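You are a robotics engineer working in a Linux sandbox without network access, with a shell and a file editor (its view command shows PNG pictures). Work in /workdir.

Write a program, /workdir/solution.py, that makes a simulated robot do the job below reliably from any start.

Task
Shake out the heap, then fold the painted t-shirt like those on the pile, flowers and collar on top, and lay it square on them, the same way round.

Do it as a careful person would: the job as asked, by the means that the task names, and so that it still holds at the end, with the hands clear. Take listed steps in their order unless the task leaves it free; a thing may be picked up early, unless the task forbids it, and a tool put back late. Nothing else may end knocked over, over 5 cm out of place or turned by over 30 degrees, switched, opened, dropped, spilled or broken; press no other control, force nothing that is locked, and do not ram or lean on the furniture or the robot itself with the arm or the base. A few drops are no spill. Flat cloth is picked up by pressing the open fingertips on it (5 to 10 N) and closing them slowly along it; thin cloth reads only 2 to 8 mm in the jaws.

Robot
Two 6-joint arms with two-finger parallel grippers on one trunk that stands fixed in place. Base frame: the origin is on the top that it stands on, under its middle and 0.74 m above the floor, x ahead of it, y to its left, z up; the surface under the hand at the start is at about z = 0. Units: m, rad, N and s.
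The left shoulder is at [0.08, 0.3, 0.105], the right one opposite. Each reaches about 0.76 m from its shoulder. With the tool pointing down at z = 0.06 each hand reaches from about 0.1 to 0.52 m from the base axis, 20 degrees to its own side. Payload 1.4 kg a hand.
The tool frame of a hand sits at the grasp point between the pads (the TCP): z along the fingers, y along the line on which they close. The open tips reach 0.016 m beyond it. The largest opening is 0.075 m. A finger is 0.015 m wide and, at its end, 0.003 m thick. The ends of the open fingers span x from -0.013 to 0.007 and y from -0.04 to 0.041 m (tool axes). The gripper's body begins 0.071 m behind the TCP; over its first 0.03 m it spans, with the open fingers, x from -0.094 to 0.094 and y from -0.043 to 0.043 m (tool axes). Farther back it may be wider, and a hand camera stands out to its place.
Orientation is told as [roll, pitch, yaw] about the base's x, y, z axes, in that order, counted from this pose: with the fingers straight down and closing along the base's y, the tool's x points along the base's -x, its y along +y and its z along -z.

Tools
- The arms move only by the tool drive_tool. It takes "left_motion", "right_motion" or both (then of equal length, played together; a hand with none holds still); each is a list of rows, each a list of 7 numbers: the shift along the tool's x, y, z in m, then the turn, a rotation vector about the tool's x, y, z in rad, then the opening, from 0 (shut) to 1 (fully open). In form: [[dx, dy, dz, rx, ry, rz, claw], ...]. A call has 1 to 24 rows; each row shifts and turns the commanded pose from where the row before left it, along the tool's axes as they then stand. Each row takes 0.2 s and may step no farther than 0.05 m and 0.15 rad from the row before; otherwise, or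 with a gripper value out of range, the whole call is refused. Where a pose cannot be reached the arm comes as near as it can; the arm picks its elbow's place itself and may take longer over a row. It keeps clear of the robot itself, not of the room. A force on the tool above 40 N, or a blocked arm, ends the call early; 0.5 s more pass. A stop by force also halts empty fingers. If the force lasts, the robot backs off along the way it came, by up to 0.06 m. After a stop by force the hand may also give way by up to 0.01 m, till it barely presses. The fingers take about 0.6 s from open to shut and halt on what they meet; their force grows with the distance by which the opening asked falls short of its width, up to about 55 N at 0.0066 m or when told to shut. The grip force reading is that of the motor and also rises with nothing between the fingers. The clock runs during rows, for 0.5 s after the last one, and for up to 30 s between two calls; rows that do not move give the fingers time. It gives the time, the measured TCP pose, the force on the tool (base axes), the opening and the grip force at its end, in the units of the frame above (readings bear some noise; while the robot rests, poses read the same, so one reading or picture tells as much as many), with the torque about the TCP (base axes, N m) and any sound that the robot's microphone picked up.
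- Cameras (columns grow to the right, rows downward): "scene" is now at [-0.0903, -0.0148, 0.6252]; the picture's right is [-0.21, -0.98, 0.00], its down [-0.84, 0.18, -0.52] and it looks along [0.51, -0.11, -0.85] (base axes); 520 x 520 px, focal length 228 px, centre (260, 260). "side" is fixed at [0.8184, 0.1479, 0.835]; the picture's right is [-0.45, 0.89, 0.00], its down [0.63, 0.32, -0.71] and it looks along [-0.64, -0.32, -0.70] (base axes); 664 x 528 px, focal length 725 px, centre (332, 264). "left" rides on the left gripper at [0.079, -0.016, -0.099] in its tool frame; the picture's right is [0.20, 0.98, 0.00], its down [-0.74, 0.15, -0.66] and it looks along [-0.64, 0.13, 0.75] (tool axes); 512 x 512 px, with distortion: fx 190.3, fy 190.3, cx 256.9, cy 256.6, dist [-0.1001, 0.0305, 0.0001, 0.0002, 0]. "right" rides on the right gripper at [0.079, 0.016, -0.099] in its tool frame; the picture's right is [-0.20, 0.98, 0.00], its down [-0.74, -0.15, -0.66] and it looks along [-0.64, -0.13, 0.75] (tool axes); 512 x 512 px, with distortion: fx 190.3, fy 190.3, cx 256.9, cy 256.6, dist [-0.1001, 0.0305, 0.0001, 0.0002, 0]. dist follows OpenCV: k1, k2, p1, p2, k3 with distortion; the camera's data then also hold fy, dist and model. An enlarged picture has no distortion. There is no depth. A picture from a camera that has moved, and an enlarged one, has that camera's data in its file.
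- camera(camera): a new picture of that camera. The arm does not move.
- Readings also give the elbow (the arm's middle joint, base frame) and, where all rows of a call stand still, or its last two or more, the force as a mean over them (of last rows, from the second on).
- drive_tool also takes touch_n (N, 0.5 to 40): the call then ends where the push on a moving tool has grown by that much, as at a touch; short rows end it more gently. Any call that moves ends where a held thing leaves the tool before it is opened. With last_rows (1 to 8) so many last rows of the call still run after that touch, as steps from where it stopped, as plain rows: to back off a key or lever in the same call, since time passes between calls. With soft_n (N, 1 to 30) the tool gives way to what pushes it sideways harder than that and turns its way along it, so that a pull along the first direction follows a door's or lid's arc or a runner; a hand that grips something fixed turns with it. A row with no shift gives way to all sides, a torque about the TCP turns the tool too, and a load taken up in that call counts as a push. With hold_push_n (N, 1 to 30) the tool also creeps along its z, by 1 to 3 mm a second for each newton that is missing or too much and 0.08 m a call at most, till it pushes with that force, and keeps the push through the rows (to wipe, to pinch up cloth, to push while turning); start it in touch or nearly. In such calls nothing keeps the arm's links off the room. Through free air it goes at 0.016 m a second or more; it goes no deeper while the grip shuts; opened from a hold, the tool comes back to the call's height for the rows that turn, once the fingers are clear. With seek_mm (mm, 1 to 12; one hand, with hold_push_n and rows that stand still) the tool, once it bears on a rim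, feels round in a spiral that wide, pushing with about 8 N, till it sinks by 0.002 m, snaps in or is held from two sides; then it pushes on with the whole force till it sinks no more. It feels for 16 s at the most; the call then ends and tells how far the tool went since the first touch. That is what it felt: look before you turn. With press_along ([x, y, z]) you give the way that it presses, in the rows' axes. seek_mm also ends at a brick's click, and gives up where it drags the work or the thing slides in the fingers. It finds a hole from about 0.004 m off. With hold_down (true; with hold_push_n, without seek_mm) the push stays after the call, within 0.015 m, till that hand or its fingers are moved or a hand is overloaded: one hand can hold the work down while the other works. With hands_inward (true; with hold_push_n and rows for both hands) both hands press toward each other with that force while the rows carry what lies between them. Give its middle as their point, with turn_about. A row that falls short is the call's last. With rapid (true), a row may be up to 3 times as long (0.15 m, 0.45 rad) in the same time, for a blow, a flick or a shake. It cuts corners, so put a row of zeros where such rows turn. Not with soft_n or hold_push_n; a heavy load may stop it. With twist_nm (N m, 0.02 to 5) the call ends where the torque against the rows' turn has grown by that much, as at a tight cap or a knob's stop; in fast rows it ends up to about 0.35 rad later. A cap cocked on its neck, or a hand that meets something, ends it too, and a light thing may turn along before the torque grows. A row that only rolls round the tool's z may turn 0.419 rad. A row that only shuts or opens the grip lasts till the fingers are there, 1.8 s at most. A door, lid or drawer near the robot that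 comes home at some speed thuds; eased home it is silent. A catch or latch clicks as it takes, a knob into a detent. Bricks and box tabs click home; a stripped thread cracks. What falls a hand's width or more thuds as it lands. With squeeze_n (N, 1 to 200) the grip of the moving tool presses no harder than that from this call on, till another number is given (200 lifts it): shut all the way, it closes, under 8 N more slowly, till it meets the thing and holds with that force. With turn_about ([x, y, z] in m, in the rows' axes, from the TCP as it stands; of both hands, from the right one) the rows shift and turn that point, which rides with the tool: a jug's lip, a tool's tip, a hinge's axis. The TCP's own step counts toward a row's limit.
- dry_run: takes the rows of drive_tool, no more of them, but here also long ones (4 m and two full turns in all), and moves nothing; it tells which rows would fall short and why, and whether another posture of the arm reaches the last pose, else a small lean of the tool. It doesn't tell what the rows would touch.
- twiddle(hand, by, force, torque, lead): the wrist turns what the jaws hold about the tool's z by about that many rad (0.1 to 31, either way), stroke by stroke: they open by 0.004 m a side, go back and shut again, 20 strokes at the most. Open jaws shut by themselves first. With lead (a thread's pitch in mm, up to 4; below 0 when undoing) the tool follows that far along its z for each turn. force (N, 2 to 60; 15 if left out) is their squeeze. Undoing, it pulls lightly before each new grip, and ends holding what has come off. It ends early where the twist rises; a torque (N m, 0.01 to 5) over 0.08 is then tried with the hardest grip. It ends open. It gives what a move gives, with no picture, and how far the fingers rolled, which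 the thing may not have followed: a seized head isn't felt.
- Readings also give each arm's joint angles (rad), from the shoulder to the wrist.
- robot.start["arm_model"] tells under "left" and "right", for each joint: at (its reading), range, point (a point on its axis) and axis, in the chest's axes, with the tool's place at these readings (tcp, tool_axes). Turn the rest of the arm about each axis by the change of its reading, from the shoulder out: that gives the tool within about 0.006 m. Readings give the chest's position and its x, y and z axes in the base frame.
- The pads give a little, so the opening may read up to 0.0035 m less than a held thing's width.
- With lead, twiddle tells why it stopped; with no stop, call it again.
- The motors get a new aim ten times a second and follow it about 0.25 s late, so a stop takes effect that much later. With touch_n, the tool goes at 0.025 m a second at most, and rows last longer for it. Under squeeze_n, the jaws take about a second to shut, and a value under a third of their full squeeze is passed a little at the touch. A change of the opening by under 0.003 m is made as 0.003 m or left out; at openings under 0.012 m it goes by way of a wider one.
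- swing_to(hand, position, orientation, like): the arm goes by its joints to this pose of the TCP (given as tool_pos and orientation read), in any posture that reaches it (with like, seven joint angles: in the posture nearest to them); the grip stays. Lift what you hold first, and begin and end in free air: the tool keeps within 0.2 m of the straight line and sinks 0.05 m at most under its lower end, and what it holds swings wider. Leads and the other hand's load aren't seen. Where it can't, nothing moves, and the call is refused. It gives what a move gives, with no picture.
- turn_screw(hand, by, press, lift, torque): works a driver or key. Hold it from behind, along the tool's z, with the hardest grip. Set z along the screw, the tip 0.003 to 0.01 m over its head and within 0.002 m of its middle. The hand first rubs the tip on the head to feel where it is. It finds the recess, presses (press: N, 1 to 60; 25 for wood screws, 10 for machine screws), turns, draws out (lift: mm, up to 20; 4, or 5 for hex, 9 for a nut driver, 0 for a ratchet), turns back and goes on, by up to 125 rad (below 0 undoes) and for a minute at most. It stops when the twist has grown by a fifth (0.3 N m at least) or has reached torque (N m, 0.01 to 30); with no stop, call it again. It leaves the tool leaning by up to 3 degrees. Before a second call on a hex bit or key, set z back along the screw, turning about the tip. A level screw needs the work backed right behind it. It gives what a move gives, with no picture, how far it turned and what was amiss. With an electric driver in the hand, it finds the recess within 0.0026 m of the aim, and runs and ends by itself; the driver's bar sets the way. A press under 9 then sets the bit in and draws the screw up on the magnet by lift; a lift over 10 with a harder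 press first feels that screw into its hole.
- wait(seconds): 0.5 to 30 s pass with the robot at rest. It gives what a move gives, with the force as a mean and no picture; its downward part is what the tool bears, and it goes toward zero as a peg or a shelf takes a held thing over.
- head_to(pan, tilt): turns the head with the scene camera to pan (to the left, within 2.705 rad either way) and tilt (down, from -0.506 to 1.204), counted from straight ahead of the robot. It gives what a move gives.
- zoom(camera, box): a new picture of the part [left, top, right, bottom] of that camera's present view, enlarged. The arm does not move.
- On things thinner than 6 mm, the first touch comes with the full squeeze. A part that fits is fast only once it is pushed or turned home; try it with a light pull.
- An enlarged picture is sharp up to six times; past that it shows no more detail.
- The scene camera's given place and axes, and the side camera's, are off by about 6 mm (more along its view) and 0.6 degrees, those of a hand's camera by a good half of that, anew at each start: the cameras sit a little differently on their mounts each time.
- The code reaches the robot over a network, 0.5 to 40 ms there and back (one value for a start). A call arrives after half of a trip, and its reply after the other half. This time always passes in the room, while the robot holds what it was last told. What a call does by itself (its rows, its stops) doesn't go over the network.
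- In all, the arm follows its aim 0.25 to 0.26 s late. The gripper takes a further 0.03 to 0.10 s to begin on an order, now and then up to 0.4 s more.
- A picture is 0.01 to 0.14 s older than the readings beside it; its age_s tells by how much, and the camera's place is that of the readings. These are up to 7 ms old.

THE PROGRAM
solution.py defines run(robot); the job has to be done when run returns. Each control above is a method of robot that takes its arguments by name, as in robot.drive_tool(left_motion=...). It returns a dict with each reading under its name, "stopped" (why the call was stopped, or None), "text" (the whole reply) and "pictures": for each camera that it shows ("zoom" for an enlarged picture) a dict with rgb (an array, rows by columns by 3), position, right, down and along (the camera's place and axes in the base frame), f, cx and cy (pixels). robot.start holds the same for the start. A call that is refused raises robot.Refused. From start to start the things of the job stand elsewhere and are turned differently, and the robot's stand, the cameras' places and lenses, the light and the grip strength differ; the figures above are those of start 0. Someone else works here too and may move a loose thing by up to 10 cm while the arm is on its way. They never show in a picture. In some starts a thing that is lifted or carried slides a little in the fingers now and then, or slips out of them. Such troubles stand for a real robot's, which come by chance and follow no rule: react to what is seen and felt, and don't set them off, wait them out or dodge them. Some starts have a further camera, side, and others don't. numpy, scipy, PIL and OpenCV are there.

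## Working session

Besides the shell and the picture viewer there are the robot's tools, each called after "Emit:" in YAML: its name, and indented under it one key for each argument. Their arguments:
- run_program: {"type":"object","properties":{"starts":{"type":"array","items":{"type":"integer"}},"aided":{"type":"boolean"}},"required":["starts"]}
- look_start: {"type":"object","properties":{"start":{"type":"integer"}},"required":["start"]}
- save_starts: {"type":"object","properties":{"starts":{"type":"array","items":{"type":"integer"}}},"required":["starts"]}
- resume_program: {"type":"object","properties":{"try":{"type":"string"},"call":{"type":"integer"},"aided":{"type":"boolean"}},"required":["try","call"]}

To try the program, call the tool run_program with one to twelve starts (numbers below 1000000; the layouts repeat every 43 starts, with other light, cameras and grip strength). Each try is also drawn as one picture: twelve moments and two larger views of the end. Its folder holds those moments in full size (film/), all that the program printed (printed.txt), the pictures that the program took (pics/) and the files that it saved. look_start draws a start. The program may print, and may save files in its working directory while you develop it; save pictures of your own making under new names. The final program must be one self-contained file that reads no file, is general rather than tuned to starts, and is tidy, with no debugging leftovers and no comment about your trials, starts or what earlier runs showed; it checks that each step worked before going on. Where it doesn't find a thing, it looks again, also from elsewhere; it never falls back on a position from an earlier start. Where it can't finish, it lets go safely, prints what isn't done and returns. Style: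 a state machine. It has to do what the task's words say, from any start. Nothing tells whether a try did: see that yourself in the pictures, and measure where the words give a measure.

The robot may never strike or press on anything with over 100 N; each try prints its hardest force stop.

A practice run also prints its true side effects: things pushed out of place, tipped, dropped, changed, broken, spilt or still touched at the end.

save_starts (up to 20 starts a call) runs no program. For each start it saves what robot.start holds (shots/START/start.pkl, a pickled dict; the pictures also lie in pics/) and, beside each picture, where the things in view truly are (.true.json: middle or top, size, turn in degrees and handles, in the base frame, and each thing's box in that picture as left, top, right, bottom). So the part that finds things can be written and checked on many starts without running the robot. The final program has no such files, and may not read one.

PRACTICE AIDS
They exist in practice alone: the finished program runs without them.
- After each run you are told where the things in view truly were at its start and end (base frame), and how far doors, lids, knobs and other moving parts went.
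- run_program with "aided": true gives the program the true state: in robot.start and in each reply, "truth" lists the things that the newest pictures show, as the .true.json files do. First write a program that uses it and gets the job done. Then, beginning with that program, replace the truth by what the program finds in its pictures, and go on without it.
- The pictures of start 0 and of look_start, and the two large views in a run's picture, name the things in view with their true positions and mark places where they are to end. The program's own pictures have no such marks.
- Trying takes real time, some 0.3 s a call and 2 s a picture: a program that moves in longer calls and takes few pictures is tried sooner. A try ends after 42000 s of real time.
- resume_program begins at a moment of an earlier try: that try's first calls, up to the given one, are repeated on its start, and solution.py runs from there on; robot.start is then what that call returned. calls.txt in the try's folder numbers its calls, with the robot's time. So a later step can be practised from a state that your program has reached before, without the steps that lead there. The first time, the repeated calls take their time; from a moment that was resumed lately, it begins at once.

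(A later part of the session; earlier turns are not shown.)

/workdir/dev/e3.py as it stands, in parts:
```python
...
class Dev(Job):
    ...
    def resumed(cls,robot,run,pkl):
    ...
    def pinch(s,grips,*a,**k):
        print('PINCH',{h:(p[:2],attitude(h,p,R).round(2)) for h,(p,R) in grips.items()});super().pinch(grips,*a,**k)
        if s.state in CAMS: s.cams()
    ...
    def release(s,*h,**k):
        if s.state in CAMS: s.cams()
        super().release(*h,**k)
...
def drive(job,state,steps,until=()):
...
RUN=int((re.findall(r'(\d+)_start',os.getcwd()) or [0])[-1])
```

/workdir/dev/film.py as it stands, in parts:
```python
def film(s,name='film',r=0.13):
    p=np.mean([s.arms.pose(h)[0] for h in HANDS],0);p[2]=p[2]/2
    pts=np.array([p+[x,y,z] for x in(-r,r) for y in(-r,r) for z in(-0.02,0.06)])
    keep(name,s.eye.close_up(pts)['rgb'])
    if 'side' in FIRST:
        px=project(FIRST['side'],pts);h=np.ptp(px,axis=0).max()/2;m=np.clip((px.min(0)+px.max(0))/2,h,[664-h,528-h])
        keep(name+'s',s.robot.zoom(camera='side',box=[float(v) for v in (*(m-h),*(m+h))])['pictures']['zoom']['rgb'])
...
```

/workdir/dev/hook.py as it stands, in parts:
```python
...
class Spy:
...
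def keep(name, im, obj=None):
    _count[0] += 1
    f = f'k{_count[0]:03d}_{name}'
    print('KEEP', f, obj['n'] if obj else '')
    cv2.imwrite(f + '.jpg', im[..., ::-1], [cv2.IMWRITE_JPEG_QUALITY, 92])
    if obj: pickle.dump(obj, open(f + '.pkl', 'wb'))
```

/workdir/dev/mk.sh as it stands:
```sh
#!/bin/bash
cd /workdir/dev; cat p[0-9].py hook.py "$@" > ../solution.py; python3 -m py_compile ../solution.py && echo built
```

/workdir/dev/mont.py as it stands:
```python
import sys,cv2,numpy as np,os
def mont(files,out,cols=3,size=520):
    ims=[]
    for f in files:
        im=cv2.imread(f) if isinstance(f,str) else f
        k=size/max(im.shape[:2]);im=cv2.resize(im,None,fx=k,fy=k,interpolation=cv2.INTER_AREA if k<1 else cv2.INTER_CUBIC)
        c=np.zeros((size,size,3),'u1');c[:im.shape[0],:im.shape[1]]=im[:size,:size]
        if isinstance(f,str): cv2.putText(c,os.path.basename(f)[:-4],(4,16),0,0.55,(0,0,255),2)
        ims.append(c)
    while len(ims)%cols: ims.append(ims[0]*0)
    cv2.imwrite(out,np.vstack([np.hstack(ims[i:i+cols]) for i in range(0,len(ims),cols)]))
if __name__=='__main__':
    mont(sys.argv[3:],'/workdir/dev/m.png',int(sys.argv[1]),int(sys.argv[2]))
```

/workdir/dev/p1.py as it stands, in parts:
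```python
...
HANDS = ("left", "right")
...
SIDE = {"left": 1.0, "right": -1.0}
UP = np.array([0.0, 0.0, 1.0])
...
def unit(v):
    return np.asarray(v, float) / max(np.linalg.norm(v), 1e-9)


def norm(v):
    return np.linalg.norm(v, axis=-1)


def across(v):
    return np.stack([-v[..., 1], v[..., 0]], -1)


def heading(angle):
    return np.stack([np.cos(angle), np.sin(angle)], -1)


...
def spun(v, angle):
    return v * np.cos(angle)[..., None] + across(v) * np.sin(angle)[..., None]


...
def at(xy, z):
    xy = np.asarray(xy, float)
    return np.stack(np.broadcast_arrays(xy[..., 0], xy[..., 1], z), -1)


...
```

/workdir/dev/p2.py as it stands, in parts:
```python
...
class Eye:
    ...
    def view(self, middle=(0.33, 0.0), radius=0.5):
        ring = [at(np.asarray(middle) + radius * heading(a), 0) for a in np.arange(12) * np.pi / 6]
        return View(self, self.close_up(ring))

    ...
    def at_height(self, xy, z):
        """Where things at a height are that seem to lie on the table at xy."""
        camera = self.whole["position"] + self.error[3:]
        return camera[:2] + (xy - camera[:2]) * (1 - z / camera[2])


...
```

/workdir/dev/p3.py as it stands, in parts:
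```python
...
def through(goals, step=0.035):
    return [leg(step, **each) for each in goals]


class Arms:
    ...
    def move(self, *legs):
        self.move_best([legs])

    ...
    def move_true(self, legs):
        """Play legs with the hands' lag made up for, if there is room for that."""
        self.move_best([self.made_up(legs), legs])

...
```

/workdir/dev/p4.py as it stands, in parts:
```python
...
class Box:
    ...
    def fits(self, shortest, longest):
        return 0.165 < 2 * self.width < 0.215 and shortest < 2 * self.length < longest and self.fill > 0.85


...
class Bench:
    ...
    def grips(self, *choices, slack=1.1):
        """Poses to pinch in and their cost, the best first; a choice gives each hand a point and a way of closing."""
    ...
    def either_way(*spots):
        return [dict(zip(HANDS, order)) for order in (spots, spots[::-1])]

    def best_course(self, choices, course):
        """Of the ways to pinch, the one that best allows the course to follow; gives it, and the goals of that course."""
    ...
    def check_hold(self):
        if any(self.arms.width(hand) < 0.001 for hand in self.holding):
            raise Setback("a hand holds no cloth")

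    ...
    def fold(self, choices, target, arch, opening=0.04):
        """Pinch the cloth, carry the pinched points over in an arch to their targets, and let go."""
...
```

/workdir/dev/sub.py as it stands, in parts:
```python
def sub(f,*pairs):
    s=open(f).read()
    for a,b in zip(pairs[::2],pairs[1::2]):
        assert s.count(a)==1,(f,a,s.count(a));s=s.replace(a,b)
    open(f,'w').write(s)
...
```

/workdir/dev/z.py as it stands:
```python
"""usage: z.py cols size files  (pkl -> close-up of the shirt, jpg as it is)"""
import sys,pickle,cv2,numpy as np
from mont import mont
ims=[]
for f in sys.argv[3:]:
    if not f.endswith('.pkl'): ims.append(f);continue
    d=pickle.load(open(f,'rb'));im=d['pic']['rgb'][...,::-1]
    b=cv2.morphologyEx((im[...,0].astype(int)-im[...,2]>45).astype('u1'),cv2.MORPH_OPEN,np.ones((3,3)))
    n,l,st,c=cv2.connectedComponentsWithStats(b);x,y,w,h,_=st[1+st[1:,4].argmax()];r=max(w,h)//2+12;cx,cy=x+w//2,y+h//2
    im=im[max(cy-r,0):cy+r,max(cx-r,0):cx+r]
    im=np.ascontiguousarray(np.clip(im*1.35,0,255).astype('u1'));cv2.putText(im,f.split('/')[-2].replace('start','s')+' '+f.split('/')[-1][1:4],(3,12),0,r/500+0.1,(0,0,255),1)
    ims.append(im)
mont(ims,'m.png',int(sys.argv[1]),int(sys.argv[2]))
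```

```bash
cd /workdir/dev && cat p5.py; echo ------; cat hook.py; echo -----; cat e3.py; echo ----; cat e5.py; echo ----; cat r.py; echo ---; cat film.py
```

```text
# ----------------------------------------------------------------- the job

class Job(Bench):
    """The state machine: each state is a method that gives the next one."""
    WIDTH = 0.19
    SLEEVE = 0.19
    # Out, down and back over the fold: distance ahead and height of the shoulder and of the hem's corner, and their span.
    FLING = np.array([(0.12, 0.455, 0.12, 0.385, 0.394), (0.285, 0.43, 0.235, 0.38, 0.392), (0.265, 0.35, 0.22, 0.33, 0.395),
                      (0.08, 0.194, 0.07, 0.19, 0.4), (-0.03, 0.107, -0.035, 0.11, 0.395), (-0.105, 0.044, -0.11, 0.045, 0.38),
                      (-0.075, 0.049, -0.08, 0.05, 0.375), (-0.04, 0.02, -0.045, 0.02, 0.375)])

    def __init__(self, robot):
        super().__init__(robot)
        self.folds, self.collar = 0, None
        self.holds, self.first_hand = {}, "left"
        self.failed = []
        self.tried = []

    def survey(self):
        """Take the arms out of the way, find the errors of arms and camera, and find the pile."""
        cloth = np.zeros(self.grid.shape, bool)
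        for _ in range(3):
            cloth |= self.eye.view().cloth & (self.room.inside(self.grid.xy) > 0)
            for hand in HANDS:
                self.arms.find_rest(hand, self.eye, at(self.grid.xy[morph(cloth, cv2.MORPH_DILATE, 12)][::150], 0.02))
            self.arms.park()
        calibrate(self.arms, self.eye)
        self.pile = self.room.pile = Pile(self.eye, self.eye.view())
        for hand in HANDS:
            self.arms.find_rest(hand, self.eye, at(self.grid.xy[self.pile.distance(self.grid.xy) < 0.02][::100], 0.05))
        return self.judge

    def recover(self):
        self.put_down()
        return self.judge if self.pile else self.survey

    def judge(self):
        """Look how the shirt lies and choose what to do with it; the last fold begun may or may not have been made."""
        self.arms.park()
        self.sight = sight = self.look()
        self.lie = lie = Lie(sight)
        if self.folds >= 2:
            self.box = (Box, Packet)[self.folds - 2](self.eye.at_height(sight.rim, 0.01), self.collar)
            self.collar = self.box.collar
        choices = ((self.stack, self.folds == 3 and self.box.fits(0.205, 0.255)),
                   (self.fold_half, self.folds == 2 and self.box.fits(0.39, 0.46)),
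                   (self.fold_side, self.folds in (1, 2) and lie.misfit < 0.0045 and lie.side_fold() is not None),
                   (self.spread, self.folds < 2 and lie.misfit < 0.0075),
                   (self.rehang, self.folds < 2 and lie.misfit < 0.0075))
        return next((state for state, fits in choices if fits and self.failed.count(state) < 3), self.shake_out)

    def laid(self, folds=0):
        self.release(*HANDS)
        self.folds, self.failed = folds, []
        return self.judge

    # Shaking out: the lowest point of hanging cloth is one of its corners.

    def pinch_corner(self, corners, hand, inset=0.02):
        """Pinch the first of the corners that the hand can take."""
        for point, inward, _ in corners:
            choices = self.grips({hand: (at(point + inset * inward, 0), across(inward))})
            grips, cost = min(choices, key=lambda choice: choice[1] + choice[0][hand].axes[:2, 0] @ inward)
            if cost < 5:
                self.tried.append(point)
                self.holds[hand] = grips[hand].axes, inward
                return self.pinch(grips)
        raise Setback("no corner of the shirt is in reach")

    def plan_trail(self, hand):
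        """A way for one hand to lay the hanging shirt's tail where the other can pinch it; its site and cost."""
        way = np.linspace([0.08, 0.0, 0.53], [-0.37, 0.0, 0.2], 4)
        tail = np.array([[0.0, 0.0, 0.0], [-0.1, 0.07, 0.0], [-0.1, -0.07, 0.0], [-0.2, 0.06, 0.0], [-0.2, -0.06, 0.0], [-0.28, 0.0, 0.0]])
        site, cost = self.site({hand: way}, tail, np.arange(-50, 51, 10) - 90 * SIDE[hand], {OTHER[hand]: tail[:3]})
        return {hand: site(way)}, site, cost

    def shake_out(self):
        """Hang the shirt from one hand, shake it, lay its tail on the table and pinch that with the other."""
        sight = self.sight
        self.folds = 0

        def rank(corner):
            return 2 * corner[2] - norm(corner[0] - sight.middle) + sum(norm(corner[0] - old) < 0.05 for old in self.tried[-3:])

        plans = {hand: self.plan_trail(hand) for hand in HANDS}
        corners = [(self.eye.at_height(point, 0.015), inward, share) for point, inward, share in sorted(sight.corners, key=rank)]
        self.first_hand = hand = min(HANDS, key=lambda hand: plans[hand][2] + self.room.hemmed_in[hand])
        ways, site, _ = plans[hand]
        self.pinch_corner(corners + [(sight.middle, heading(0.0), 1.0)], hand, 0.025)
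        self.hoist(ways)
        self.shake(at(-heading(site.angle), 0), 3)
        self.arms.move(*self.along(ways, 0.07)[1:])
        self.check_hold()
        corners = [corner for corner in self.look().corners if norm(corner[0] - site.origin) < 0.3]
        self.pinch_corner(sorted(corners, key=lambda corner: 0.1 * corner[2] - corner[0] @ heading(site.angle))[:2], OTHER[hand])
        return self.lay_across

    def rehang(self):
        """Take a corner of the hem in the right hand and the cuff across from it in the left."""
        for side in (1, -1):
            spots = {"left": self.spot("cuff", side), "right": self.spot("hem", -side)}
            if all(spots.values()):
                grips, cost = self.grips(spots)[0]
                if cost < 5:
                    self.folds, self.holds = 0, {hand: (grips[hand].axes, -across(spots[hand][1])) for hand in HANDS}
                    self.pinch(grips)
                    return self.lay_across
        return self.shake_out

    def go_slung(self, ways):
        """Take the cloth that both hands hold to the first points of the ways; gives the goals along them."""
        goals, _ = self.arms.attitudes(*self.slung({hand: self.arms.aim(hand) for hand in HANDS}, self.holds, ways))
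        self.arms.move(*through(goals[:3], 0.07))
        self.check_hold()
        return goals[2:]

    def lay_across(self):
        """Hang the shirt taut between both hands, shake it and lay it down."""
        def level(span):
            return {hand: np.array([[0.0, SIDE[hand] * span / 2, 0.14]]) for hand in HANDS}

        site, _ = self.site(level(0.5), [(x, y, 0) for x in (-0.08, 0.08) for y in (-0.2, 0, 0.2)], np.arange(-40, 41, 10), {})
        span = float(np.clip(norm(self.arms.pose("left")[0] - self.arms.pose("right")[0]), 0.3, 0.42))
        span += self.tauten(self.go_slung(site.ways(level(span)))[0], 0.5, 0.06)
        height = np.interp(span, [0.35, 0.47], [0.47, 0.35])
        ways = {hand: np.linspace([height - 0.02, SIDE[hand] * span / 2, height], [0.0, SIDE[hand] * span / 2, 0.04], 4) for hand in HANDS}
        edge = ((0.02, 0.08), (0.02, span / 2), (0.14, 0.19), (height - 0.08, 0.16), (height - 0.08, 0.05))
        cloth = np.array([(x, side * y, 0) for side in (1, -1) for x, y in edge])
        later = {hand: np.array([[0.0, SIDE[hand] * span / 2, 0], [-0.04, SIDE[hand] * span / 2, 0], [height - 0.12, SIDE[hand] * 0.12, 0]]) for hand in HANDS}
        site, _ = self.site(ways, cloth, np.arange(-80, 81, 8), later)
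        goals = self.go_slung(site.ways(ways))
        self.shake(at(-heading(site.angle), 0), 2)
        self.arms.move(*through(goals[1:], 0.06))
        self.check_hold()
        self.tried.append(goals[-1][self.first_hand][0][:2])
        return self.laid()

    # Spreading and folding

    def spot(self, name, side):
        """Where and how to pinch a point of the pattern, or None if it does not lie free."""
        lie, sight = self.lie, self.sight
        own = np.array(lie.SPOTS[name]) * [side, 1]
        if not lie.lies_free(own):
            return None
        point, inner = lie.placed(lie.fit, np.array([own, own + 0.01 * np.array(lie.INWARD[name]) * [side, 1]]))
        if name == "shoulder":
            inward = unit(inner - point)
            return at(sight.rim[norm(sight.rim - point).argmin()] + 0.016 * inward, 0), across(inward)
        tip, inward, _ = min(sight.corners, key=lambda corner: norm(corner[0] - point))
        return (at(tip + 0.02 * inward, 0), across(inward)) if norm(tip - point) < 0.05 else None

    def spread(self):
        """Hang the shirt by one side and fling it down; if it comes to lie on its face, fold that side over too."""
        lie, options = self.lie, []
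        for side in (1, -1):
            spots = self.spot("hem", side), self.spot("shoulder", side)
            if not all(spots):
                continue
            inward = np.diff(lie.placed(lie.fit, np.array([[0.08 * side, -0.1], [0.07 * side, -0.1]])), axis=0)[0]
            doubled = lie.turned_over(np.array([0.24 * side, -0.1])) != lie.turned_over(np.array([0.08 * side, -0.1]))
            for hem_hand in HANDS:
                choices = self.grips({hem_hand: spots[0], OTHER[hem_hand]: spots[1]})
                grips, cost = choices[0]
                edge = unit((grips["left"].point - grips["right"].point)[:2])
                flips = across(inward) @ edge < 0 and not doubled
                if cost < 6:
                    options.append((0.3 * cost - 1.5 * flips + doubled + 2.5 * (hem_hand == "left"), hem_hand, choices, edge, flips))
        if not options:
            return self.rehang
        _, hem_hand, choices, edge, flips = min(options, key=lambda option: option[0])
        ways, site = self.plan_spread(hem_hand)
        grips, goals = self.best_course(choices, lambda grips: self.slung(
            {hand: (point + 0.025 * UP, axes) for hand, (point, axes) in grips.items()},
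            {hand: (grip.axes, -SIDE[hand] * edge) for hand, grip in grips.items()}, ways))
        self.folds = 0
        self.pinch(grips)
        self.arms.move(*through(goals[:2], 0.07))
        goals, extra = goals[2:], self.tauten(goals[2], 0.42, 0.02)
        self.shake(at(heading(site.angle), 0), 1)
        chest = np.mgrid[-0.08:0.08:0.008, -0.08:0.08:0.008].reshape(2, -1).T
        hem, top = ways[hem_hand][0], ways[OTHER[hem_hand]][0]
        folding = flips and self.eye.sees_flowers(top + (chest[:, :1] + 0.11) * unit(hem - top) + (chest[:, 1:] - 0.15) * UP)
        courses = [self.widened(goals, share * extra) for share in (1, 0.5, 0)]
        self.arms.move_best([*through(each[1:-3], 0.13), *through(each[-3:-2], 0.06)] for each in courses)
        if folding:
            self.arms.move_best(through(each[-2:]) for each in courses)
        self.check_hold()
        return self.laid(int(folding))

    def plan_spread(self, hem_hand):
        """The hands' ways out, down and back over the fold, at a site that also suits the later folds."""
        top = -SIDE[hem_hand]
        top_x, top_z, hem_x, hem_z, span = self.FLING.T
        ways = {hem_hand: np.c_[hem_x, (-0.014 - span / 2) * top, hem_z], OTHER[hem_hand]: np.c_[top_x, (span / 2 - 0.014) * top, top_z]}
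        cloth = np.array([(-0.1, 0.2), (-0.1, 0), (-0.1, -0.215), (0.03, -0.215), (0.16, -0.215), (0.16, -0.14), (0.16, -0.07),
                          (0.16, 0.0), (0.2, 0.04), (0.24, 0.11), (0.15, 0.18), (0.03, 0.215)]) * [1, top]
        ends = [[0.0, 0.21 * top, 0.0], [0.0, -0.225 * top, 0.0]]
        later = {hem_hand: np.array([[0.14, -0.175 * top, 0], *ends]), OTHER[hem_hand]: np.array([[0.195, 0.14 * top, 0], *ends])}

        haul = Haul(self)

        def trouble(site):
            def pinching(x, y, closing, slack):
                spots = [(site([side * x, y * top, 0]), spun(np.array([side * closing, top]), site.angle)) for side in (1, -1)]
                return np.minimum(*[self.rough_costs(each, slack) for each in self.either_way(*spots)])

            folded = at(site([0.0, -0.14 * top, 0.0]), site.angle + np.pi * (top > 0))
            return 0.5 * (pinching(0.06, 0.195, 1.6, 1.1) + pinching(0.07, -0.035, 0.0, 0.9) + haul.trouble(folded))

        site, _ = self.site(ways, at(cloth, 0), np.arange(-60, 91, 5), later, trouble)
        return site.ways(ways), site

    def within(self, point, height, inset=0.021):
        """The nearest place at which both fingertips stand on the shirt, whose edge lies at a height."""
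        places = self.grid.xy[self.grid.depth(self.grid.fill(self.eye.at_height(self.sight.rim, height))) >= inset]
        return at(places[norm(places - point[:2]).argmin()], 0)

    def fold_side(self):
        """Fold the second side over, by its hem and its sleeve."""
        lie = self.lie
        side, outward = -lie.side_fold(), -heading(lie.fit[3])
        shirt, self.collar = Site(lie.fit[:2], lie.fit[2]), side * across(outward)
        line = 0.75 * self.WIDTH + (outward @ lie.unfolded(np.array([0.0, -0.1])) - lie.fit[4]) / 2
        hem, sleeve = (self.within(shirt([x * side, y, 0]), 0.003) for x, y in ((0.18, -0.44), (self.SLEEVE + 0.01, -0.045)))

        def target(point):
            return point + at(2 * (line - point[:2] @ outward) * outward + 0.02 * ((2 * point - hem - sleeve)[:2] @ self.collar) * self.collar, 0)

        self.folds = 2
        self.fold(self.grips(*self.either_way((hem, outward), (sleeve, outward)), slack=0.9), target, 0.8)
        return self.judge

    def fold_half(self):
        """Fold the collar down over the hem by the ends of the neckline, so far that it falls open beyond it."""
        frame, spots = self.box.frame, []
        rim = spun(self.eye.at_height(self.sight.rim, 0.003) - frame.origin, -frame.angle)
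        for side in (-1, 1):
            x, y = max(rim[np.abs(side * rim[:, 0] - 0.055) < 0.03], key=lambda point: point[1])
            spots.append((frame([x + side * 0.005, y - 0.017, 0]), spun(np.array([side, 0.6]), frame.angle)))
        beside = (spots[0][0] + spots[1][0])[:2] / 2 @ heading(frame.angle)

        def target(point):
            return frame([1.06 * (point[:2] @ heading(frame.angle) - beside), -self.box.length, 0.015])

        self.fold(self.grips(*self.either_way(*spots)), target, 0.55, opening=0.03)
        self.folds, self.collar = 3, -self.collar
        return self.judge

    def stack(self):
        """Draw the folded shirt by the ends of its fold onto the pile, or first to where the hands can change sides."""
        box, haul = self.box, Haul(self)
        for side, poses, heights, onto in haul.routes(np.r_[box.frame.origin, box.frame.angle]):
            own = {hand: np.array([side * SIDE[hand] * (box.width - 0.025), 0.018 - box.length, 0]) for hand in HANDS}
            ways = {hand: haul.tips(hand, at(Site(poses[:, :2], poses[:, 2])(own[hand]), heights)) for hand in HANDS}
            try:
                grips, goals = self.best_course(
                    self.grips({hand: (box.frame(own[hand]), -self.collar) for hand in HANDS}, slack=0.9),
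                    lambda grips: (ways, {hand: turn(2, poses[:, 2] - poses[0, 2]) @ grip.axes for hand, grip in grips.items()}))
                break
            except Setback:
                continue
        else:
            raise Setback("there is no way onto the pile")
        self.pinch(grips)
        self.arms.move(*through(goals[:-3]))
        self.check_hold()
        self.arms.move_true(through(goals[-3:-2]))
        self.arms.move_true(through(goals[-2:]))
        self.collar = across(heading(poses[-1, 2]))
        self.release(*HANDS)
        return self.inspect if onto else self.judge

    def inspect(self):
        self.arms.park()
        return None
------


# ================================================================ development hooks
import builtins, os, re, time, pickle
np.set_printoptions(precision=3, suppress=True, linewidth=220)
_log = open('log.txt', 'w', buffering=1)
def print(*a, **k): builtins.print(*a, file=_log, **k)
START = int(re.findall(r'start(\d+)', os.getcwd())[-1])
class Spy:
    def __init__(s, robot):
        s._r = robot; s.start = robot.start; s.Refused = robot.Refused; s.n = 0; s.clock = 0; s.truth = robot.start.get('truth'); s.t0 = time.time()
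    def __getattr__(s, name):
        def call(**k):
            t = time.time(); out = getattr(s._r, name)(**k); s.n += 1
            if out.get('truth'): s.truth = out['truth']
            if 'clock' in out:
                extra = [l for l in out['text'].split('\n') if not l.startswith(('left_', 'right_', 'chest', 'clock', 'head', 'stops so')) and 'joints allow' not in l]
                hs = [h for h in HANDS if h + '_motion' in k]
                print(f'  [{s.n} {name} wall {time.time()-t:.0f} dt {out["clock"]-s.clock:.1f} t {out["clock"]}]', *[f'{h[0].upper()} {out[h+"_tool_pos"]} F{out[h+"_wrist_force"]} w {out[h+"_grip_width"]}' for h in hs], *(['!!', extra] if extra else []))
                s.clock = out['clock']
            return out
        return call
    def shirt(s):
        return next((t for t in s.truth or [] if t['name'].startswith('painted t')), None)
_count = [0]
def keep(name, im, obj=None):
    _count[0] += 1
    f = f'k{_count[0]:03d}_{name}'
    print('KEEP', f, obj['n'] if obj else '')
    cv2.imwrite(f + '.jpg', im[..., ::-1], [cv2.IMWRITE_JPEG_QUALITY, 92])
    if obj: pickle.dump(obj, open(f + '.pkl', 'wb'))
-----
def _mark(im,g,lie):
    P=lambda c:np.round(g.cell(c)[...,::-1]).astype(np.int32)
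    for p in P(lie.placed(lie.fit,lie.RIM)): cv2.circle(im,tuple(p.tolist()),1,(255,255,0),-1)
def _plain(o,skip): return {k:v for k,v in vars(o).items() if k not in skip}
class Dev(Job):
    def __init__(s,robot):
        s.robot=robot;super().__init__(robot);s.state='start'
    @classmethod
    def resumed(cls,robot,run,pkl):
        c=pickle.load(open(f'/workdir/runs/{run}/cal.pkl','rb'));d=pickle.load(open(f'/workdir/runs/{run}/{pkl}.pkl','rb'));pickle.dump(c,open('cal.pkl','wb'))
        def init(e,robot):
            e.robot=robot;e.error,e.table_blue,e.whole=c['err'],c['tb'],c['whole'];r=c['room'];e.room=Room(r['normals'],r['offsets'],r['walled'])
        Eye.__init__=init
        if 'arms' in d: robot.start=dict(d['arms']['reply'])
        s=cls(robot);robot.n=d['n'];s.arms.error=c['aerr'];s.pile=Pile.__new__(Pile);vars(s.pile).update(d['pile']);s.pile.eye=s.eye;s.room.pile=s.pile
        if 'arms' in d: vars(s.arms).update(d['arms']);vars(s).update(d['job'])
        else:
            for h in HANDS: s.arms.rests[h]=s.arms.pose(h);s.arms.jaw[h]=0.04
        return s
    def look(s):
        g=super().look();t=s.robot.shirt()
        im=g.view.rgb.copy();P=lambda c:tuple(s.grid.cell(c)[::-1].astype(int).tolist())
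        for c,d,_ in g.corners: cv2.circle(im,P(c),7,(255,0,255),1)
        cv2.drawContours(im,cv2.findContours(s.pile.mask(s.grid).astype('u1'),0,1)[0],-1,(0,255,0),1)
        txt=''
        if s.state=='judge' and s.grid.area(g.mask)>0.05:
            lie=Lie(g);_mark(im,s.grid,lie);txt=f'{lie.misfit*1000:.1f}'
        if t:
            for i,c in enumerate(t['own_corners']+[t['neck']]): cv2.circle(im,P(c),3,[(255,0,0),(255,0,0),(0,255,0),(0,255,0),(255,255,255)][i],-1)
            print('TRUTH',t['own_corners'],t['neck'],t['lies_open'],t['top_z'])
        print('LOOK',s.state,txt,'area',round(s.grid.area(g.mask),3),'pile',s.pile.middle,round(np.degrees(s.pile.angle)))
        im=im[70:440,110:530].copy();cv2.putText(im,f's{START} {txt}',(290,16),0,0.55,(200,0,0),2)
        s.save(im,g.view.picture)
        return g
    def save(s,im,pic):
        keep(s.state,im,dict(pic=pic,truth=s.robot.truth,pile=_plain(s.pile,['eye']),n=s.robot.n,
            arms=dict(_plain(s.arms,['robot','room','reach']),reply={k:v for k,v in s.arms.reply.items() if k!='pictures'}),job={k:v for k,v in vars(s).items() if k in('collar','open_side','folds','holds','holding')}))
    def survey(s):
        out=super().survey();eye,arms=s.eye,s.arms
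        pickle.dump(dict(err=eye.error,aerr=arms.error,tb=eye.table_blue,room=_plain(eye.room,['pile']),whole=eye.whole,pile=_plain(s.pile,['eye'])),open('cal.pkl','wb'))
        return out
    def site(s,*a):
        t=time.process_time();o=super().site(*a);print('SITE',list(a[0]),o[0].origin,np.degrees(o[0].angle).round(),round(o[1],2),'cpu',round(time.process_time()-t,2));return o
    def snap(s,name='hang'):
        keep(name,s.robot.camera(camera='scene')['pictures']['scene']['rgb'][:400,60:460])
    def shake(s,*a):
        super().shake(*a)
        if len(s.holding)==2 and SNAP: s.snap()
    def tauten(s,g,*a):
        o=super().tauten(g,*a);print('SPAN',round(o+norm(g['left'][0]-g['right'][0]),3),[attitude(h,*g[h][:2]).round(1).tolist() for h in HANDS],'w',[s.arms.width(h) for h in HANDS]);return o
    def judge(s):
        o=super().judge()
        if s.folds>=2: b=s.box;print('BOX',b.frame.origin,np.degrees(b.frame.angle).round(),np.round([2*b.width,2*b.length,b.fill],3))
        return o
    def hanging(s):
        p=np.mean([s.arms.pose(h)[0] for h in s.holding],0)
        keep('carry',s.eye.close_up([p+[x,y,z] for x in(-.15,.15) for y in(-.15,.15) for z in(0.03,-0.3)])['rgb'])
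    def inspect(s):
        s.arms.park();pic=s.eye.view(s.pile.middle,0.22).picture;t=s.robot.shirt()
        if t:
            P=sorted([x for x in s.robot.truth if x['name'].startswith('folded')],key=lambda x:-x['centre'][2])[0];A=turn(2,np.radians(P['yaw']))[:2,:2]
            o=lambda c:(1000*np.r_[(np.array(c[:2])-P['centre'][:2])@A,c[2]]).round().astype(int).tolist()
            print('FINAL',t);print('OWN corners',[o(c) for c in t['corners']],'neck',o(t['neck']),'hem,cuffs',[o(c) for c in t['own_corners']],'top',t['top_z'],'est',o([*s.pile.middle,0]))
        s.save(pic['rgb'],pic)
        return super().inspect()
    def pinch(s,grips,*a,**k):
        print('PINCH',{h:(p[:2],attitude(h,p,R).round(2)) for h,(p,R) in grips.items()});super().pinch(grips,*a,**k)
        if s.state in CAMS: s.cams()
    def cams(s):
        keep('cams',np.hstack([s.robot.camera(camera=h)['pictures'][h]['rgb'][100:400,160:360] for h in HANDS]))
    def release(s,*h,**k):
        if s.state in CAMS: s.cams()
        super().release(*h,**k)
_plan,_best,_play=Arms.plan,Arms.choose,Arms.play
_faults=[]
def _logged(s,legs,*a):
    out=_plan(s,legs,*a);_faults.append((round(float(out[2]),3),{h:w[-1][0].round(2) for h,w in out[0].items()}))
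    return out
def _moved(s,routes,**k):
    _faults.clear()
    try: return _best(s,routes,**k)
    finally:
        if _faults[-1][0]>0.004: print('  faults',[f for f,_ in _faults],_faults[0][1])
def _played(s,ways,*a):
    _play(s,ways,*a);print('  [lag',*[(1000*(s.aim(h)[0]-s.pose(h)[0])).round() for h in ways],'tip',*[s.pose(h)[0] for h in ways],0)
Arms.plan,Arms.choose,Arms.play=_logged,_moved,_played
SNAP=True;CAMS=()
def drive(job,state,steps,until=()):
    import traceback
    for _ in range(steps):
        if state is None or state.__name__ in until: break
        job.state=state.__name__;print('STATE',job.state,'call',job.robot.n,'t',job.robot.clock,'wall',round(time.time()-job.robot.t0))
        try: state=state()
        except Setback as e:
            print('SETBACK',e);job.failed.append(state);state=job.recover if job.failed.count(job.recover)<3 else None
        except Exception:
            print(traceback.format_exc());break
        if time.time()-job.robot.t0>WALL and job.state=='judge': break
WALL=6000
RUN=int((re.findall(r'(\d+)_start',os.getcwd()) or [0])[-1])
----
def run(robot):
    job=Dev(Spy(robot))
    drive(job,job.survey,26)
----
class X(Dev):
    def judge(s):
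        o=super().judge();print('WOULD',o.__name__);return s.stack
def run(robot):
    job=X.resumed(Spy(robot),*{62:('060_start8','k008_judge'),63:('060_start5','k017_judge')}[RUN])
    drive(job,job.judge,6)
---
def film(s,name='film',r=0.13):
    p=np.mean([s.arms.pose(h)[0] for h in HANDS],0);p[2]=p[2]/2
    pts=np.array([p+[x,y,z] for x in(-r,r) for y in(-r,r) for z in(-0.02,0.06)])
    keep(name,s.eye.close_up(pts)['rgb'])
    if 'side' in FIRST:
        px=project(FIRST['side'],pts);h=np.ptp(px,axis=0).max()/2;m=np.clip((px.min(0)+px.max(0))/2,h,[664-h,528-h])
        keep(name+'s',s.robot.zoom(camera='side',box=[float(v) for v in (*(m-h),*(m+h))])['pictures']['zoom']['rgb'])
try: FIRST=pickle.load(open(f'/workdir/shots/{START}/start.pkl','rb'))['pictures']
except Exception: FIRST={}
```

```bash
cd /workdir/dev && cat sub.py && python3 - <<'E'
from sub import *
sub('p5.py','''        line = 0.75 * self.WIDTH + (outward''','''        line = 0.75 * self.WIDTH + 0.015 + (outward''')
sub('p5.py','''        later = {hand: np.array([[0.0, SIDE[hand] * span / 2, 0], [-0.04, SIDE[hand] * span / 2, 0], [height - 0.12, SIDE[hand] * 0.12, 0]]) for hand in HANDS}''',
'''        later = {hand: np.array([[0.0, SIDE[hand] * span / 2, 0], [-0.04, SIDE[hand] * span / 2, 0], [0.285, 0.0, 0.0]]) for hand in HANDS}''')
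sub('p5.py','self.box.fits(0.205, 0.255)','self.box.fits(0.19, 0.26)')
E
cat > r.py <<'E'
V={63:('060_start8','k006_judge',0.9,0.055,0.017,0.6,0.03),64:('060_start13','k008_judge',0.9,0.055,0.017,0.6,0.03),65:('060_start17','k014_judge',0.9,0.055,0.017,0.6,0.03)}[RUN]
class X(Dev):
    def fold_half(self):
        _,_,arch,sx,inset,cl,op=V
        frame, spots = self.box.frame, []
        rim = spun(self.eye.at_height(self.sight.rim, 0.003) - frame.origin, -frame.angle)
        for side in (-1, 1):
            x, y = max(rim[np.abs(side * rim[:, 0] - sx) < 0.03], key=lambda point: point[1])
            spots.append((frame([x + side * 0.005, y - inset, 0]), spun(np.array([side, cl]), frame.angle)))
        beside = (spots[0][0] + spots[1][0])[:2] / 2 @ heading(frame.angle)
        def target(point):
            return frame([1.06 * (point[:2] @ heading(frame.angle) - beside), -self.box.length, 0.015])
        self.fold(self.grips(*self.either_way(*spots)), target, arch, opening=op)
        self.folds, self.collar = 3, -self.collar
        return self.judge
    def judge(s):
        o=super().judge()
        keep('top',s.eye.view(s.sight.middle,0.24 if s.folds<3 else 0.17).picture['rgb'])
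        return o
def run(robot):
    job=X.resumed(Spy(robot),*V[:2])
    drive(job,job.judge,5)
E
./mk.sh e3.py film.py r.py; grep -h KEEP ../runs/060_start{8,13,17}/log.txt | grep -E "k006_j|k008_j|k014_j"
```

```text
def sub(f,*pairs):
    s=open(f).read()
    for a,b in zip(pairs[::2],pairs[1::2]):
        assert s.count(a)==1,(f,a,s.count(a));s=s.replace(a,b)
    open(f,'w').write(s)
def cut(f,a,b,new):
    s=open(f).read();i=s.index(a);k=s.index(b,i) if b else len(s)
    open(f,'w').write(s[:i]+new+s[k:])
built
KEEP k006_judge 96
KEEP k008_judge 114
KEEP k006_judge 99
KEEP k008_judge 113
KEEP k014_judge 166
```

Emit:
resume_program:
  try: "060_start8"
  call: 95
  aided: true

```text
start 8: the program ran to its end; ended at 172 s after 22 calls; force stops 0; side effects: none; picture: runs/063_start8/film.png
truly, at the start (base frame, m): painted t-shirt middle [0.215, 0.107, 0.027], its own corners (two of the hem, then the upper outer ends) [[0.225, 0.104, 0.001], [0.183, 0.145, 0.001], [0.155, 0.174, 0.002], [0.279, 0.041, 0.001]], the middle of its top edge [0.197, 0.213, 0.003], 24% lying open; folded blue t-shirt middle [0.56, 0.184, 0.031], turned -155.0 degrees; folded blue t-shirt middle [0.568, 0.182, 0.01], turned -158.0 degrees
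truly, at the end (base frame, m): painted t-shirt middle [0.415, -0.124, 0.014], its own corners (two of the hem, then the upper outer ends) [[0.538, -0.102, 0.005], [0.423, -0.17, 0.007], [0.303, -0.173, 0.001], [0.524, -0.007, 0.004]], the middle of its top edge [0.47, -0.218, 0.02], 37% lying open; folded blue t-shirt middle [0.56, 0.184, 0.031], turned -155.0 degrees; folded blue t-shirt middle [0.568, 0.182, 0.01], turned -158.0 degrees
```

Emit:
resume_program:
  try: "060_start13"
  call: 112
  aided: true

```text
start 13: the program ran to its end; ended at 229 s after 23 calls; force stops 0; side effects: painted tee is still touched; picture: runs/064_start13/film.png
truly, at the start (base frame, m): painted t-shirt middle [0.14, 0.08, 0.028], its own corners (two of the hem, then the upper outer ends) [[0.201, 0.058, 0.002], [0.179, 0.147, 0.002], [0.15, 0.176, 0.001], [0.178, -0.005, 0.001]], the middle of its top edge [0.042, 0.108, 0.002], 20% lying open; folded blue t-shirt middle [0.378, 0.366, 0.031], turned -151.0 degrees; folded blue t-shirt middle [0.386, 0.364, 0.01], turned -153.0 degrees
truly, at the end (base frame, m): painted t-shirt middle [0.198, -0.144, 0.015], its own corners (two of the hem, then the upper outer ends) [[0.222, -0.193, 0.009], [0.168, -0.177, 0.009], [0.144, -0.206, 0.013], [0.307, -0.157, 0.001]], the middle of its top edge [0.184, -0.195, 0.021], 28% lying open; folded blue t-shirt middle [0.378, 0.366, 0.031], turned -151.0 degrees; folded blue t-shirt middle [0.386, 0.364, 0.01], turned -153.0 degrees
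```

Emit:
resume_program:
  try: "060_start17"
  call: 165
  aided: true

```text
start 17: the program ran to its end; ended at 296 s after 22 calls; force stops 0; side effects: none; picture: runs/065_start17/film.png
truly, at the start (base frame, m): painted t-shirt middle [0.187, -0.034, 0.028], its own corners (two of the hem, then the upper outer ends) [[0.171, -0.098, 0.002], [0.257, -0.067, 0.002], [0.283, -0.036, 0.001], [0.106, -0.08, 0.001]], the middle of its top edge [0.206, 0.066, 0.002], 20% lying open; folded blue t-shirt middle [0.49, -0.306, 0.031], turned 134.0 degrees; folded blue t-shirt middle [0.49, -0.314, 0.01], turned 131.0 degrees
truly, at the end (base frame, m): painted t-shirt middle [0.284, -0.202, 0.015], its own corners (two of the hem, then the upper outer ends) [[0.339, -0.224, 0.015], [0.282, -0.247, 0.007], [0.129, -0.21, 0.001], [0.37, -0.255, 0.001]], the middle of its top edge [0.296, -0.244, 0.024], 31% lying open; folded blue t-shirt middle [0.488, -0.305, 0.031], turned 133.0 degrees; folded blue t-shirt middle [0.492, -0.315, 0.01], turned 131.0 degrees
```

```bash
cd /workdir/dev && grep -hE "BOX|SETBACK|STATE|Trace" ../runs/06[345]_*/log.txt; python3 z.py 3 520 ../runs/06[345]_*/k*top.jpg
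```

```text
STATE judge call 96 t 0 wall 2
STATE fold_side call 98 t 0 wall 5
STATE judge call 105 t 148.3 wall 116
BOX [ 0.326 -0.008] 39.0 [0.198 0.429 0.914]
STATE fold_half call 108 t 150.7 wall 122
STATE judge call 115 t 169.6 wall 298
BOX [ 0.451 -0.135] -146.0 [0.245 0.256 0.889]
STATE judge call 113 t 0 wall 2
STATE fold_side call 115 t 0 wall 5
STATE judge call 122 t 199.1 wall 140
BOX [0.248 0.004] 344.0 [0.188 0.421 0.964]
STATE fold_half call 125 t 201.6 wall 145
STATE judge call 133 t 223.9 wall 400
BOX [ 0.212 -0.149] -194.0 [0.2   0.216 0.909]
STATE judge call 166 t 0 wall 2
STATE fold_side call 168 t 0 wall 5
STATE judge call 175 t 270.2 wall 160
BOX [ 0.258 -0.042] 13.0 [0.192 0.424 0.962]
STATE fold_half call 178 t 272.5 wall 163
STATE judge call 185 t 293.0 wall 356
BOX [ 0.273 -0.205] -161.0 [0.253 0.203 0.876]
```

View /workdir/dev/m.png

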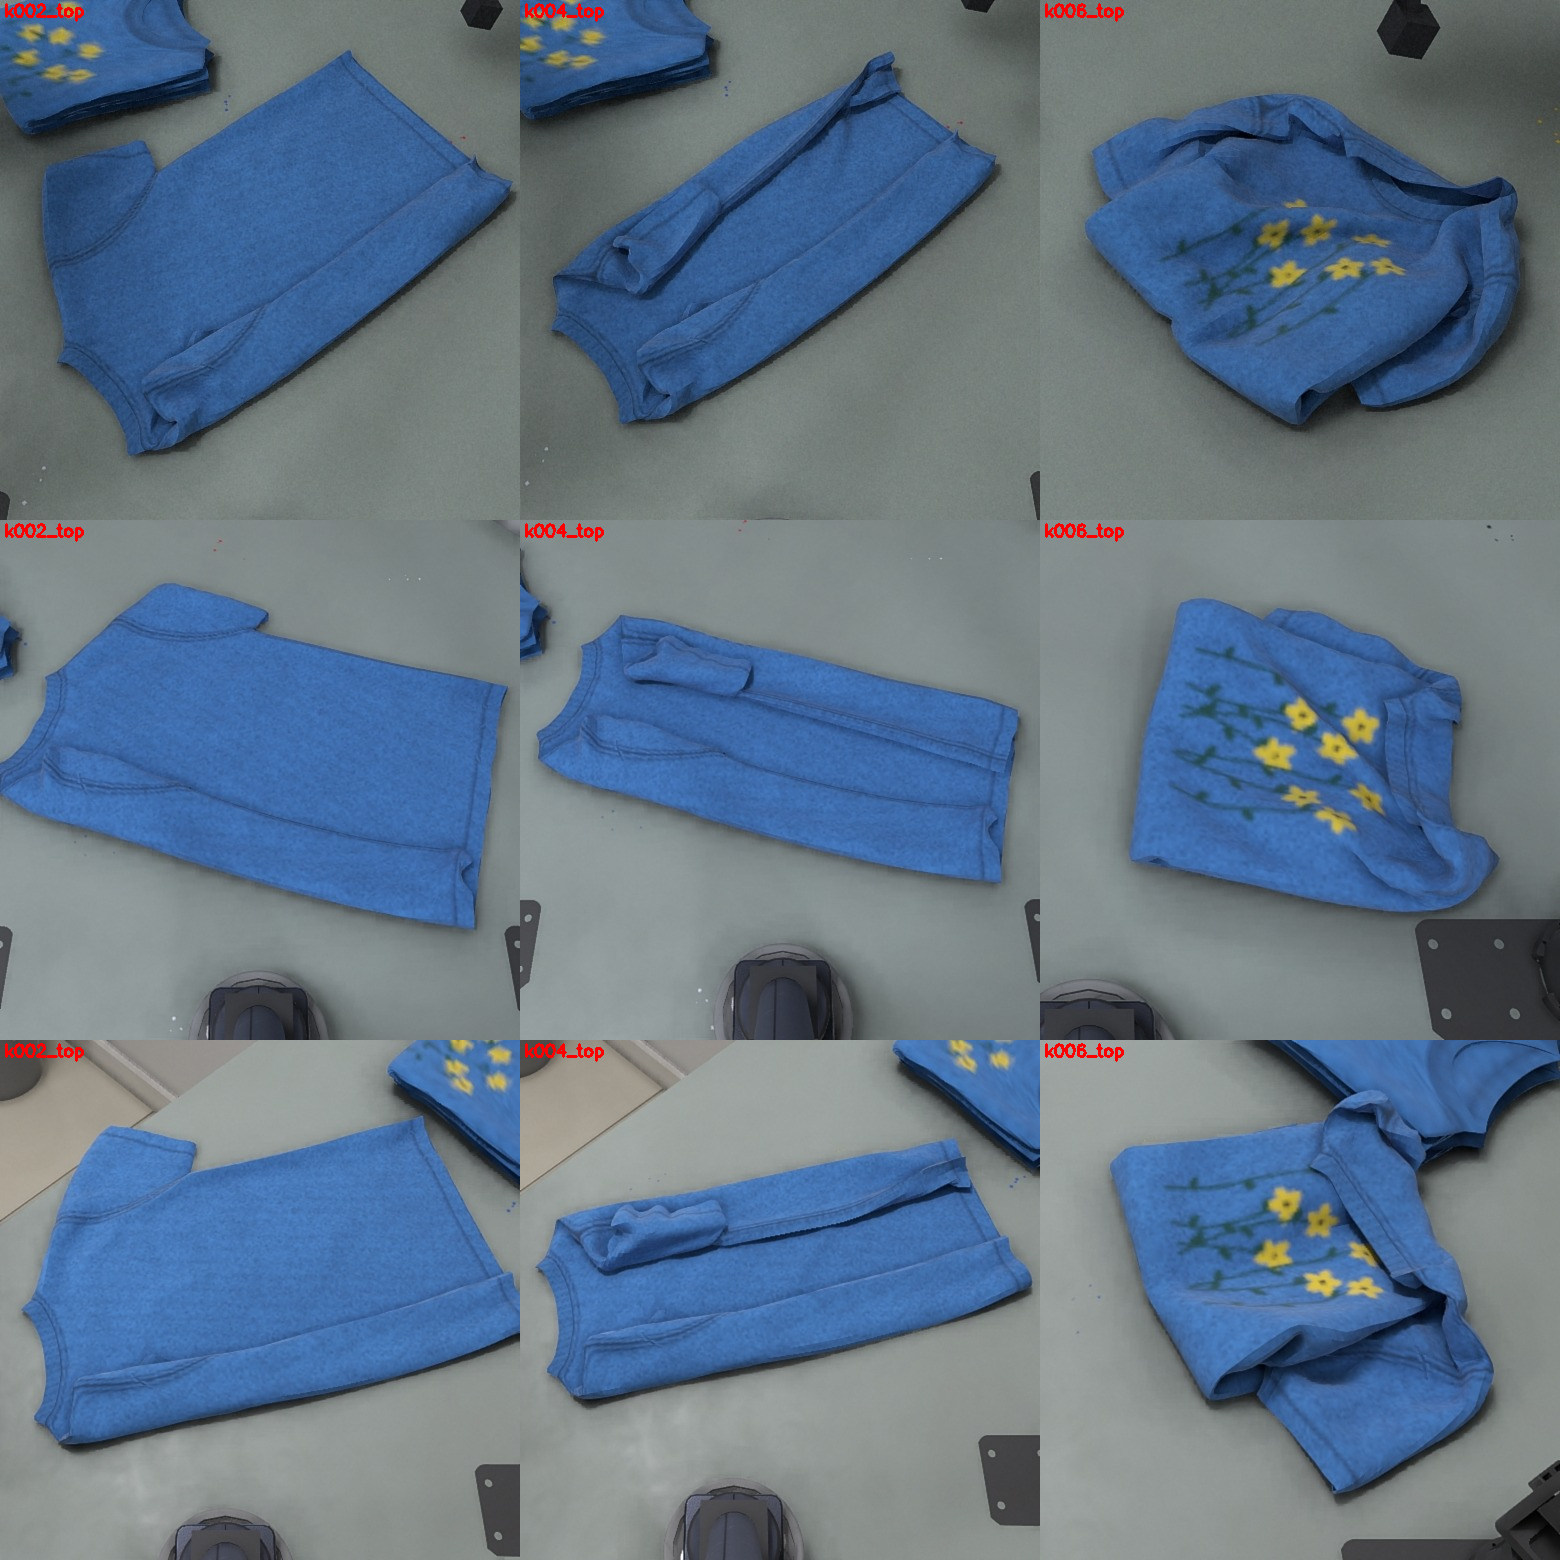

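```bash
cd /workdir/dev && grep -h KEEP ../runs/06[345]_*/log.txt | grep judge; cat > r.py <<'E'
V={66:('064_start13','k003_judge',0.7,0.066,0.036,(0,1),0.04),67:('065_start17','k003_judge',0.7,0.066,0.036,(0,1),0.04),68:('063_start8','k003_judge',0.7,0.066,0.036,(0,1),0.04)}[RUN]
class X(Dev):
    def fold(self, choices, target, arch, opening=0.04):
        angles = np.radians([0, 40, 70, 100, 130, 155, 180])[:, None]
        shares = (1 - np.cos(angles)) / 2
        onward = unit(sum(target(grip.point) - grip.point for grip in choices[0][0].values())[:2])
        leaning = Rotation.from_rotvec(0.8 * shares * at(across(onward), 0)).as_matrix()
        def course(grips):
            shifts = {hand: target(grip.point) - grip.point for hand, grip in grips.items()}
            return ({hand: grips[hand].point + shares * shift + (0.02 + arch * np.sin(angles) * norm(shift) / 2) * UP for hand, shift in shifts.items()},
                    {hand: leaning @ grip.axes for hand, grip in grips.items()})
        grips, goals = self.best_course(choices, course)
        self.pinch(grips, opening)
        self.arms.move(*through(goals[:3]));film(self,r=0.16)
        self.arms.move(*through(goals[3:-1]))
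        self.arms.move_true(through(goals[-1:]));film(self,r=0.16)
        self.check_hold()
        self.release(*HANDS, stroke=0.015 * onward)
    def fold_half(self):
        _,_,arch,sx,inset,cl,op=V
        box=self.box;frame=box.frame
        spots=[(frame([side*sx,box.length-inset,0]),spun(unit([side*cl[0],cl[1]]),frame.angle)) for side in (-1,1)]
        def target(point):
            return frame([1.04*((point[:2]-frame.origin) @ heading(frame.angle)), -box.length+0.015, 0.015])
        self.fold(self.grips(*self.either_way(*spots),slack=0.9), target, arch, opening=op)
        self.folds, self.collar = 3, -self.collar
        return self.judge
    def judge(s):
        o=super().judge()
        if s.folds==3: keep('top',s.eye.view(s.sight.middle,0.17).picture['rgb'])
        return o
def run(robot):
    job=X.resumed(Spy(robot),*V[:2])
    drive(job,job.judge,3)
E
./mk.sh e3.py film.py r.py; for r in 063_start8 064_start13 065_start17; do sed -n '5,14p' ../runs/$r/calls.txt | cut -c1-70; echo; done; wc -l ../runs/06[345]*/calls.txt
```

```text
KEEP k001_judge 97
KEEP k003_judge 107
KEEP k005_judge 117
KEEP k001_judge 114
KEEP k003_judge 124
KEEP k005_judge 135
KEEP k001_judge 167
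KEEP k003_judge 177
KEEP k005_judge 187
built
5 4.9 s zoom
6 5.1 s zoom
7 5.7 s zoom
8 8.4 s drive_tool
9 8.4 s zoom
10 10.6 s drive_tool
11 10.6 s zoom
12 13.8 s drive_tool
13 13.8 s zoom
14 15.7 s drive_tool

5 5.4 s zoom
6 5.6 s zoom
7 6.2 s zoom
8 9.2 s drive_tool
9 9.2 s zoom
10 11.3 s drive_tool
11 11.4 s zoom
12 13.8 s drive_tool
13 13.8 s zoom
14 15.9 s drive_tool

5 4.1 s zoom
6 4.2 s zoom
7 4.7 s zoom
8 6.5 s drive_tool
9 6.5 s zoom
10 8.8 s drive_tool
11 8.8 s zoom
12 11.0 s drive_tool
13 11.0 s zoom
14 12.9 s drive_tool

 117 ../runs/063_start8/calls.txt
 135 ../runs/064_start13/calls.txt
 187 ../runs/065_start17/calls.txt
 439 total
```

Emit:
resume_program:
  try: "064_start13"
  call: 123
  aided: true

```text
start 13: the program ran to its end; ended at 235 s after 16 calls; force stops 0; side effects: none; picture: runs/066_start13/film.png
truly, at the start (base frame, m): painted t-shirt middle [0.14, 0.08, 0.028], its own corners (two of the hem, then the upper outer ends) [[0.201, 0.058, 0.002], [0.179, 0.147, 0.002], [0.15, 0.176, 0.001], [0.178, -0.005, 0.001]], the middle of its top edge [0.042, 0.108, 0.002], 20% lying open; folded blue t-shirt middle [0.378, 0.366, 0.031], turned -151.0 degrees; folded blue t-shirt middle [0.386, 0.364, 0.01], turned -153.0 degrees
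truly, at the end (base frame, m): painted t-shirt middle [0.192, -0.141, 0.017], its own corners (two of the hem, then the upper outer ends) [[0.221, -0.2, 0.008], [0.168, -0.185, 0.009], [0.136, -0.188, 0.024], [0.256, -0.23, 0.017]], the middle of its top edge [0.175, -0.137, 0.021], 24% lying open; folded blue t-shirt middle [0.378, 0.366, 0.031], turned -151.0 degrees; folded blue t-shirt middle [0.386, 0.364, 0.01], turned -153.0 degrees
```

Emit:
resume_program:
  try: "065_start17"
  call: 176
  aided: true

```text
start 17: the program ran to its end; ended at 299 s after 16 calls; force stops 0; side effects: none; picture: runs/067_start17/film.png
truly, at the start (base frame, m): painted t-shirt middle [0.187, -0.034, 0.028], its own corners (two of the hem, then the upper outer ends) [[0.171, -0.098, 0.002], [0.257, -0.067, 0.002], [0.283, -0.036, 0.001], [0.106, -0.08, 0.001]], the middle of its top edge [0.206, 0.066, 0.002], 20% lying open; folded blue t-shirt middle [0.49, -0.306, 0.031], turned 134.0 degrees; folded blue t-shirt middle [0.49, -0.314, 0.01], turned 131.0 degrees
truly, at the end (base frame, m): painted t-shirt middle [0.286, -0.18, 0.016], its own corners (two of the hem, then the upper outer ends) [[0.342, -0.218, 0.014], [0.279, -0.249, 0.007], [0.264, -0.233, 0.012], [0.388, -0.207, 0.022]], the middle of its top edge [0.327, -0.253, 0.018], 27% lying open; folded blue t-shirt middle [0.487, -0.304, 0.031], turned 132.0 degrees; folded blue t-shirt middle [0.491, -0.315, 0.01], turned 131.0 degrees
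```

Emit:
resume_program:
  try: "063_start8"
  call: 106
  aided: true

```text
start 8: the program ran to its end; ended at 176 s after 16 calls; force stops 0; side effects: none; picture: runs/068_start8/film.png
truly, at the start (base frame, m): painted t-shirt middle [0.215, 0.107, 0.027], its own corners (two of the hem, then the upper outer ends) [[0.225, 0.104, 0.001], [0.183, 0.145, 0.001], [0.155, 0.174, 0.002], [0.279, 0.041, 0.001]], the middle of its top edge [0.197, 0.213, 0.003], 24% lying open; folded blue t-shirt middle [0.56, 0.184, 0.031], turned -155.0 degrees; folded blue t-shirt middle [0.568, 0.182, 0.01], turned -158.0 degrees
truly, at the end (base frame, m): painted t-shirt middle [0.411, -0.124, 0.014], its own corners (two of the hem, then the upper outer ends) [[0.543, -0.106, 0.01], [0.431, -0.183, 0.004], [0.433, -0.177, 0.018], [0.51, -0.105, 0.021]], the middle of its top edge [0.484, -0.218, 0.002], 30% lying open; folded blue t-shirt middle [0.56, 0.184, 0.031], turned -155.0 degrees; folded blue t-shirt middle [0.568, 0.182, 0.01], turned -158.0 degrees
```

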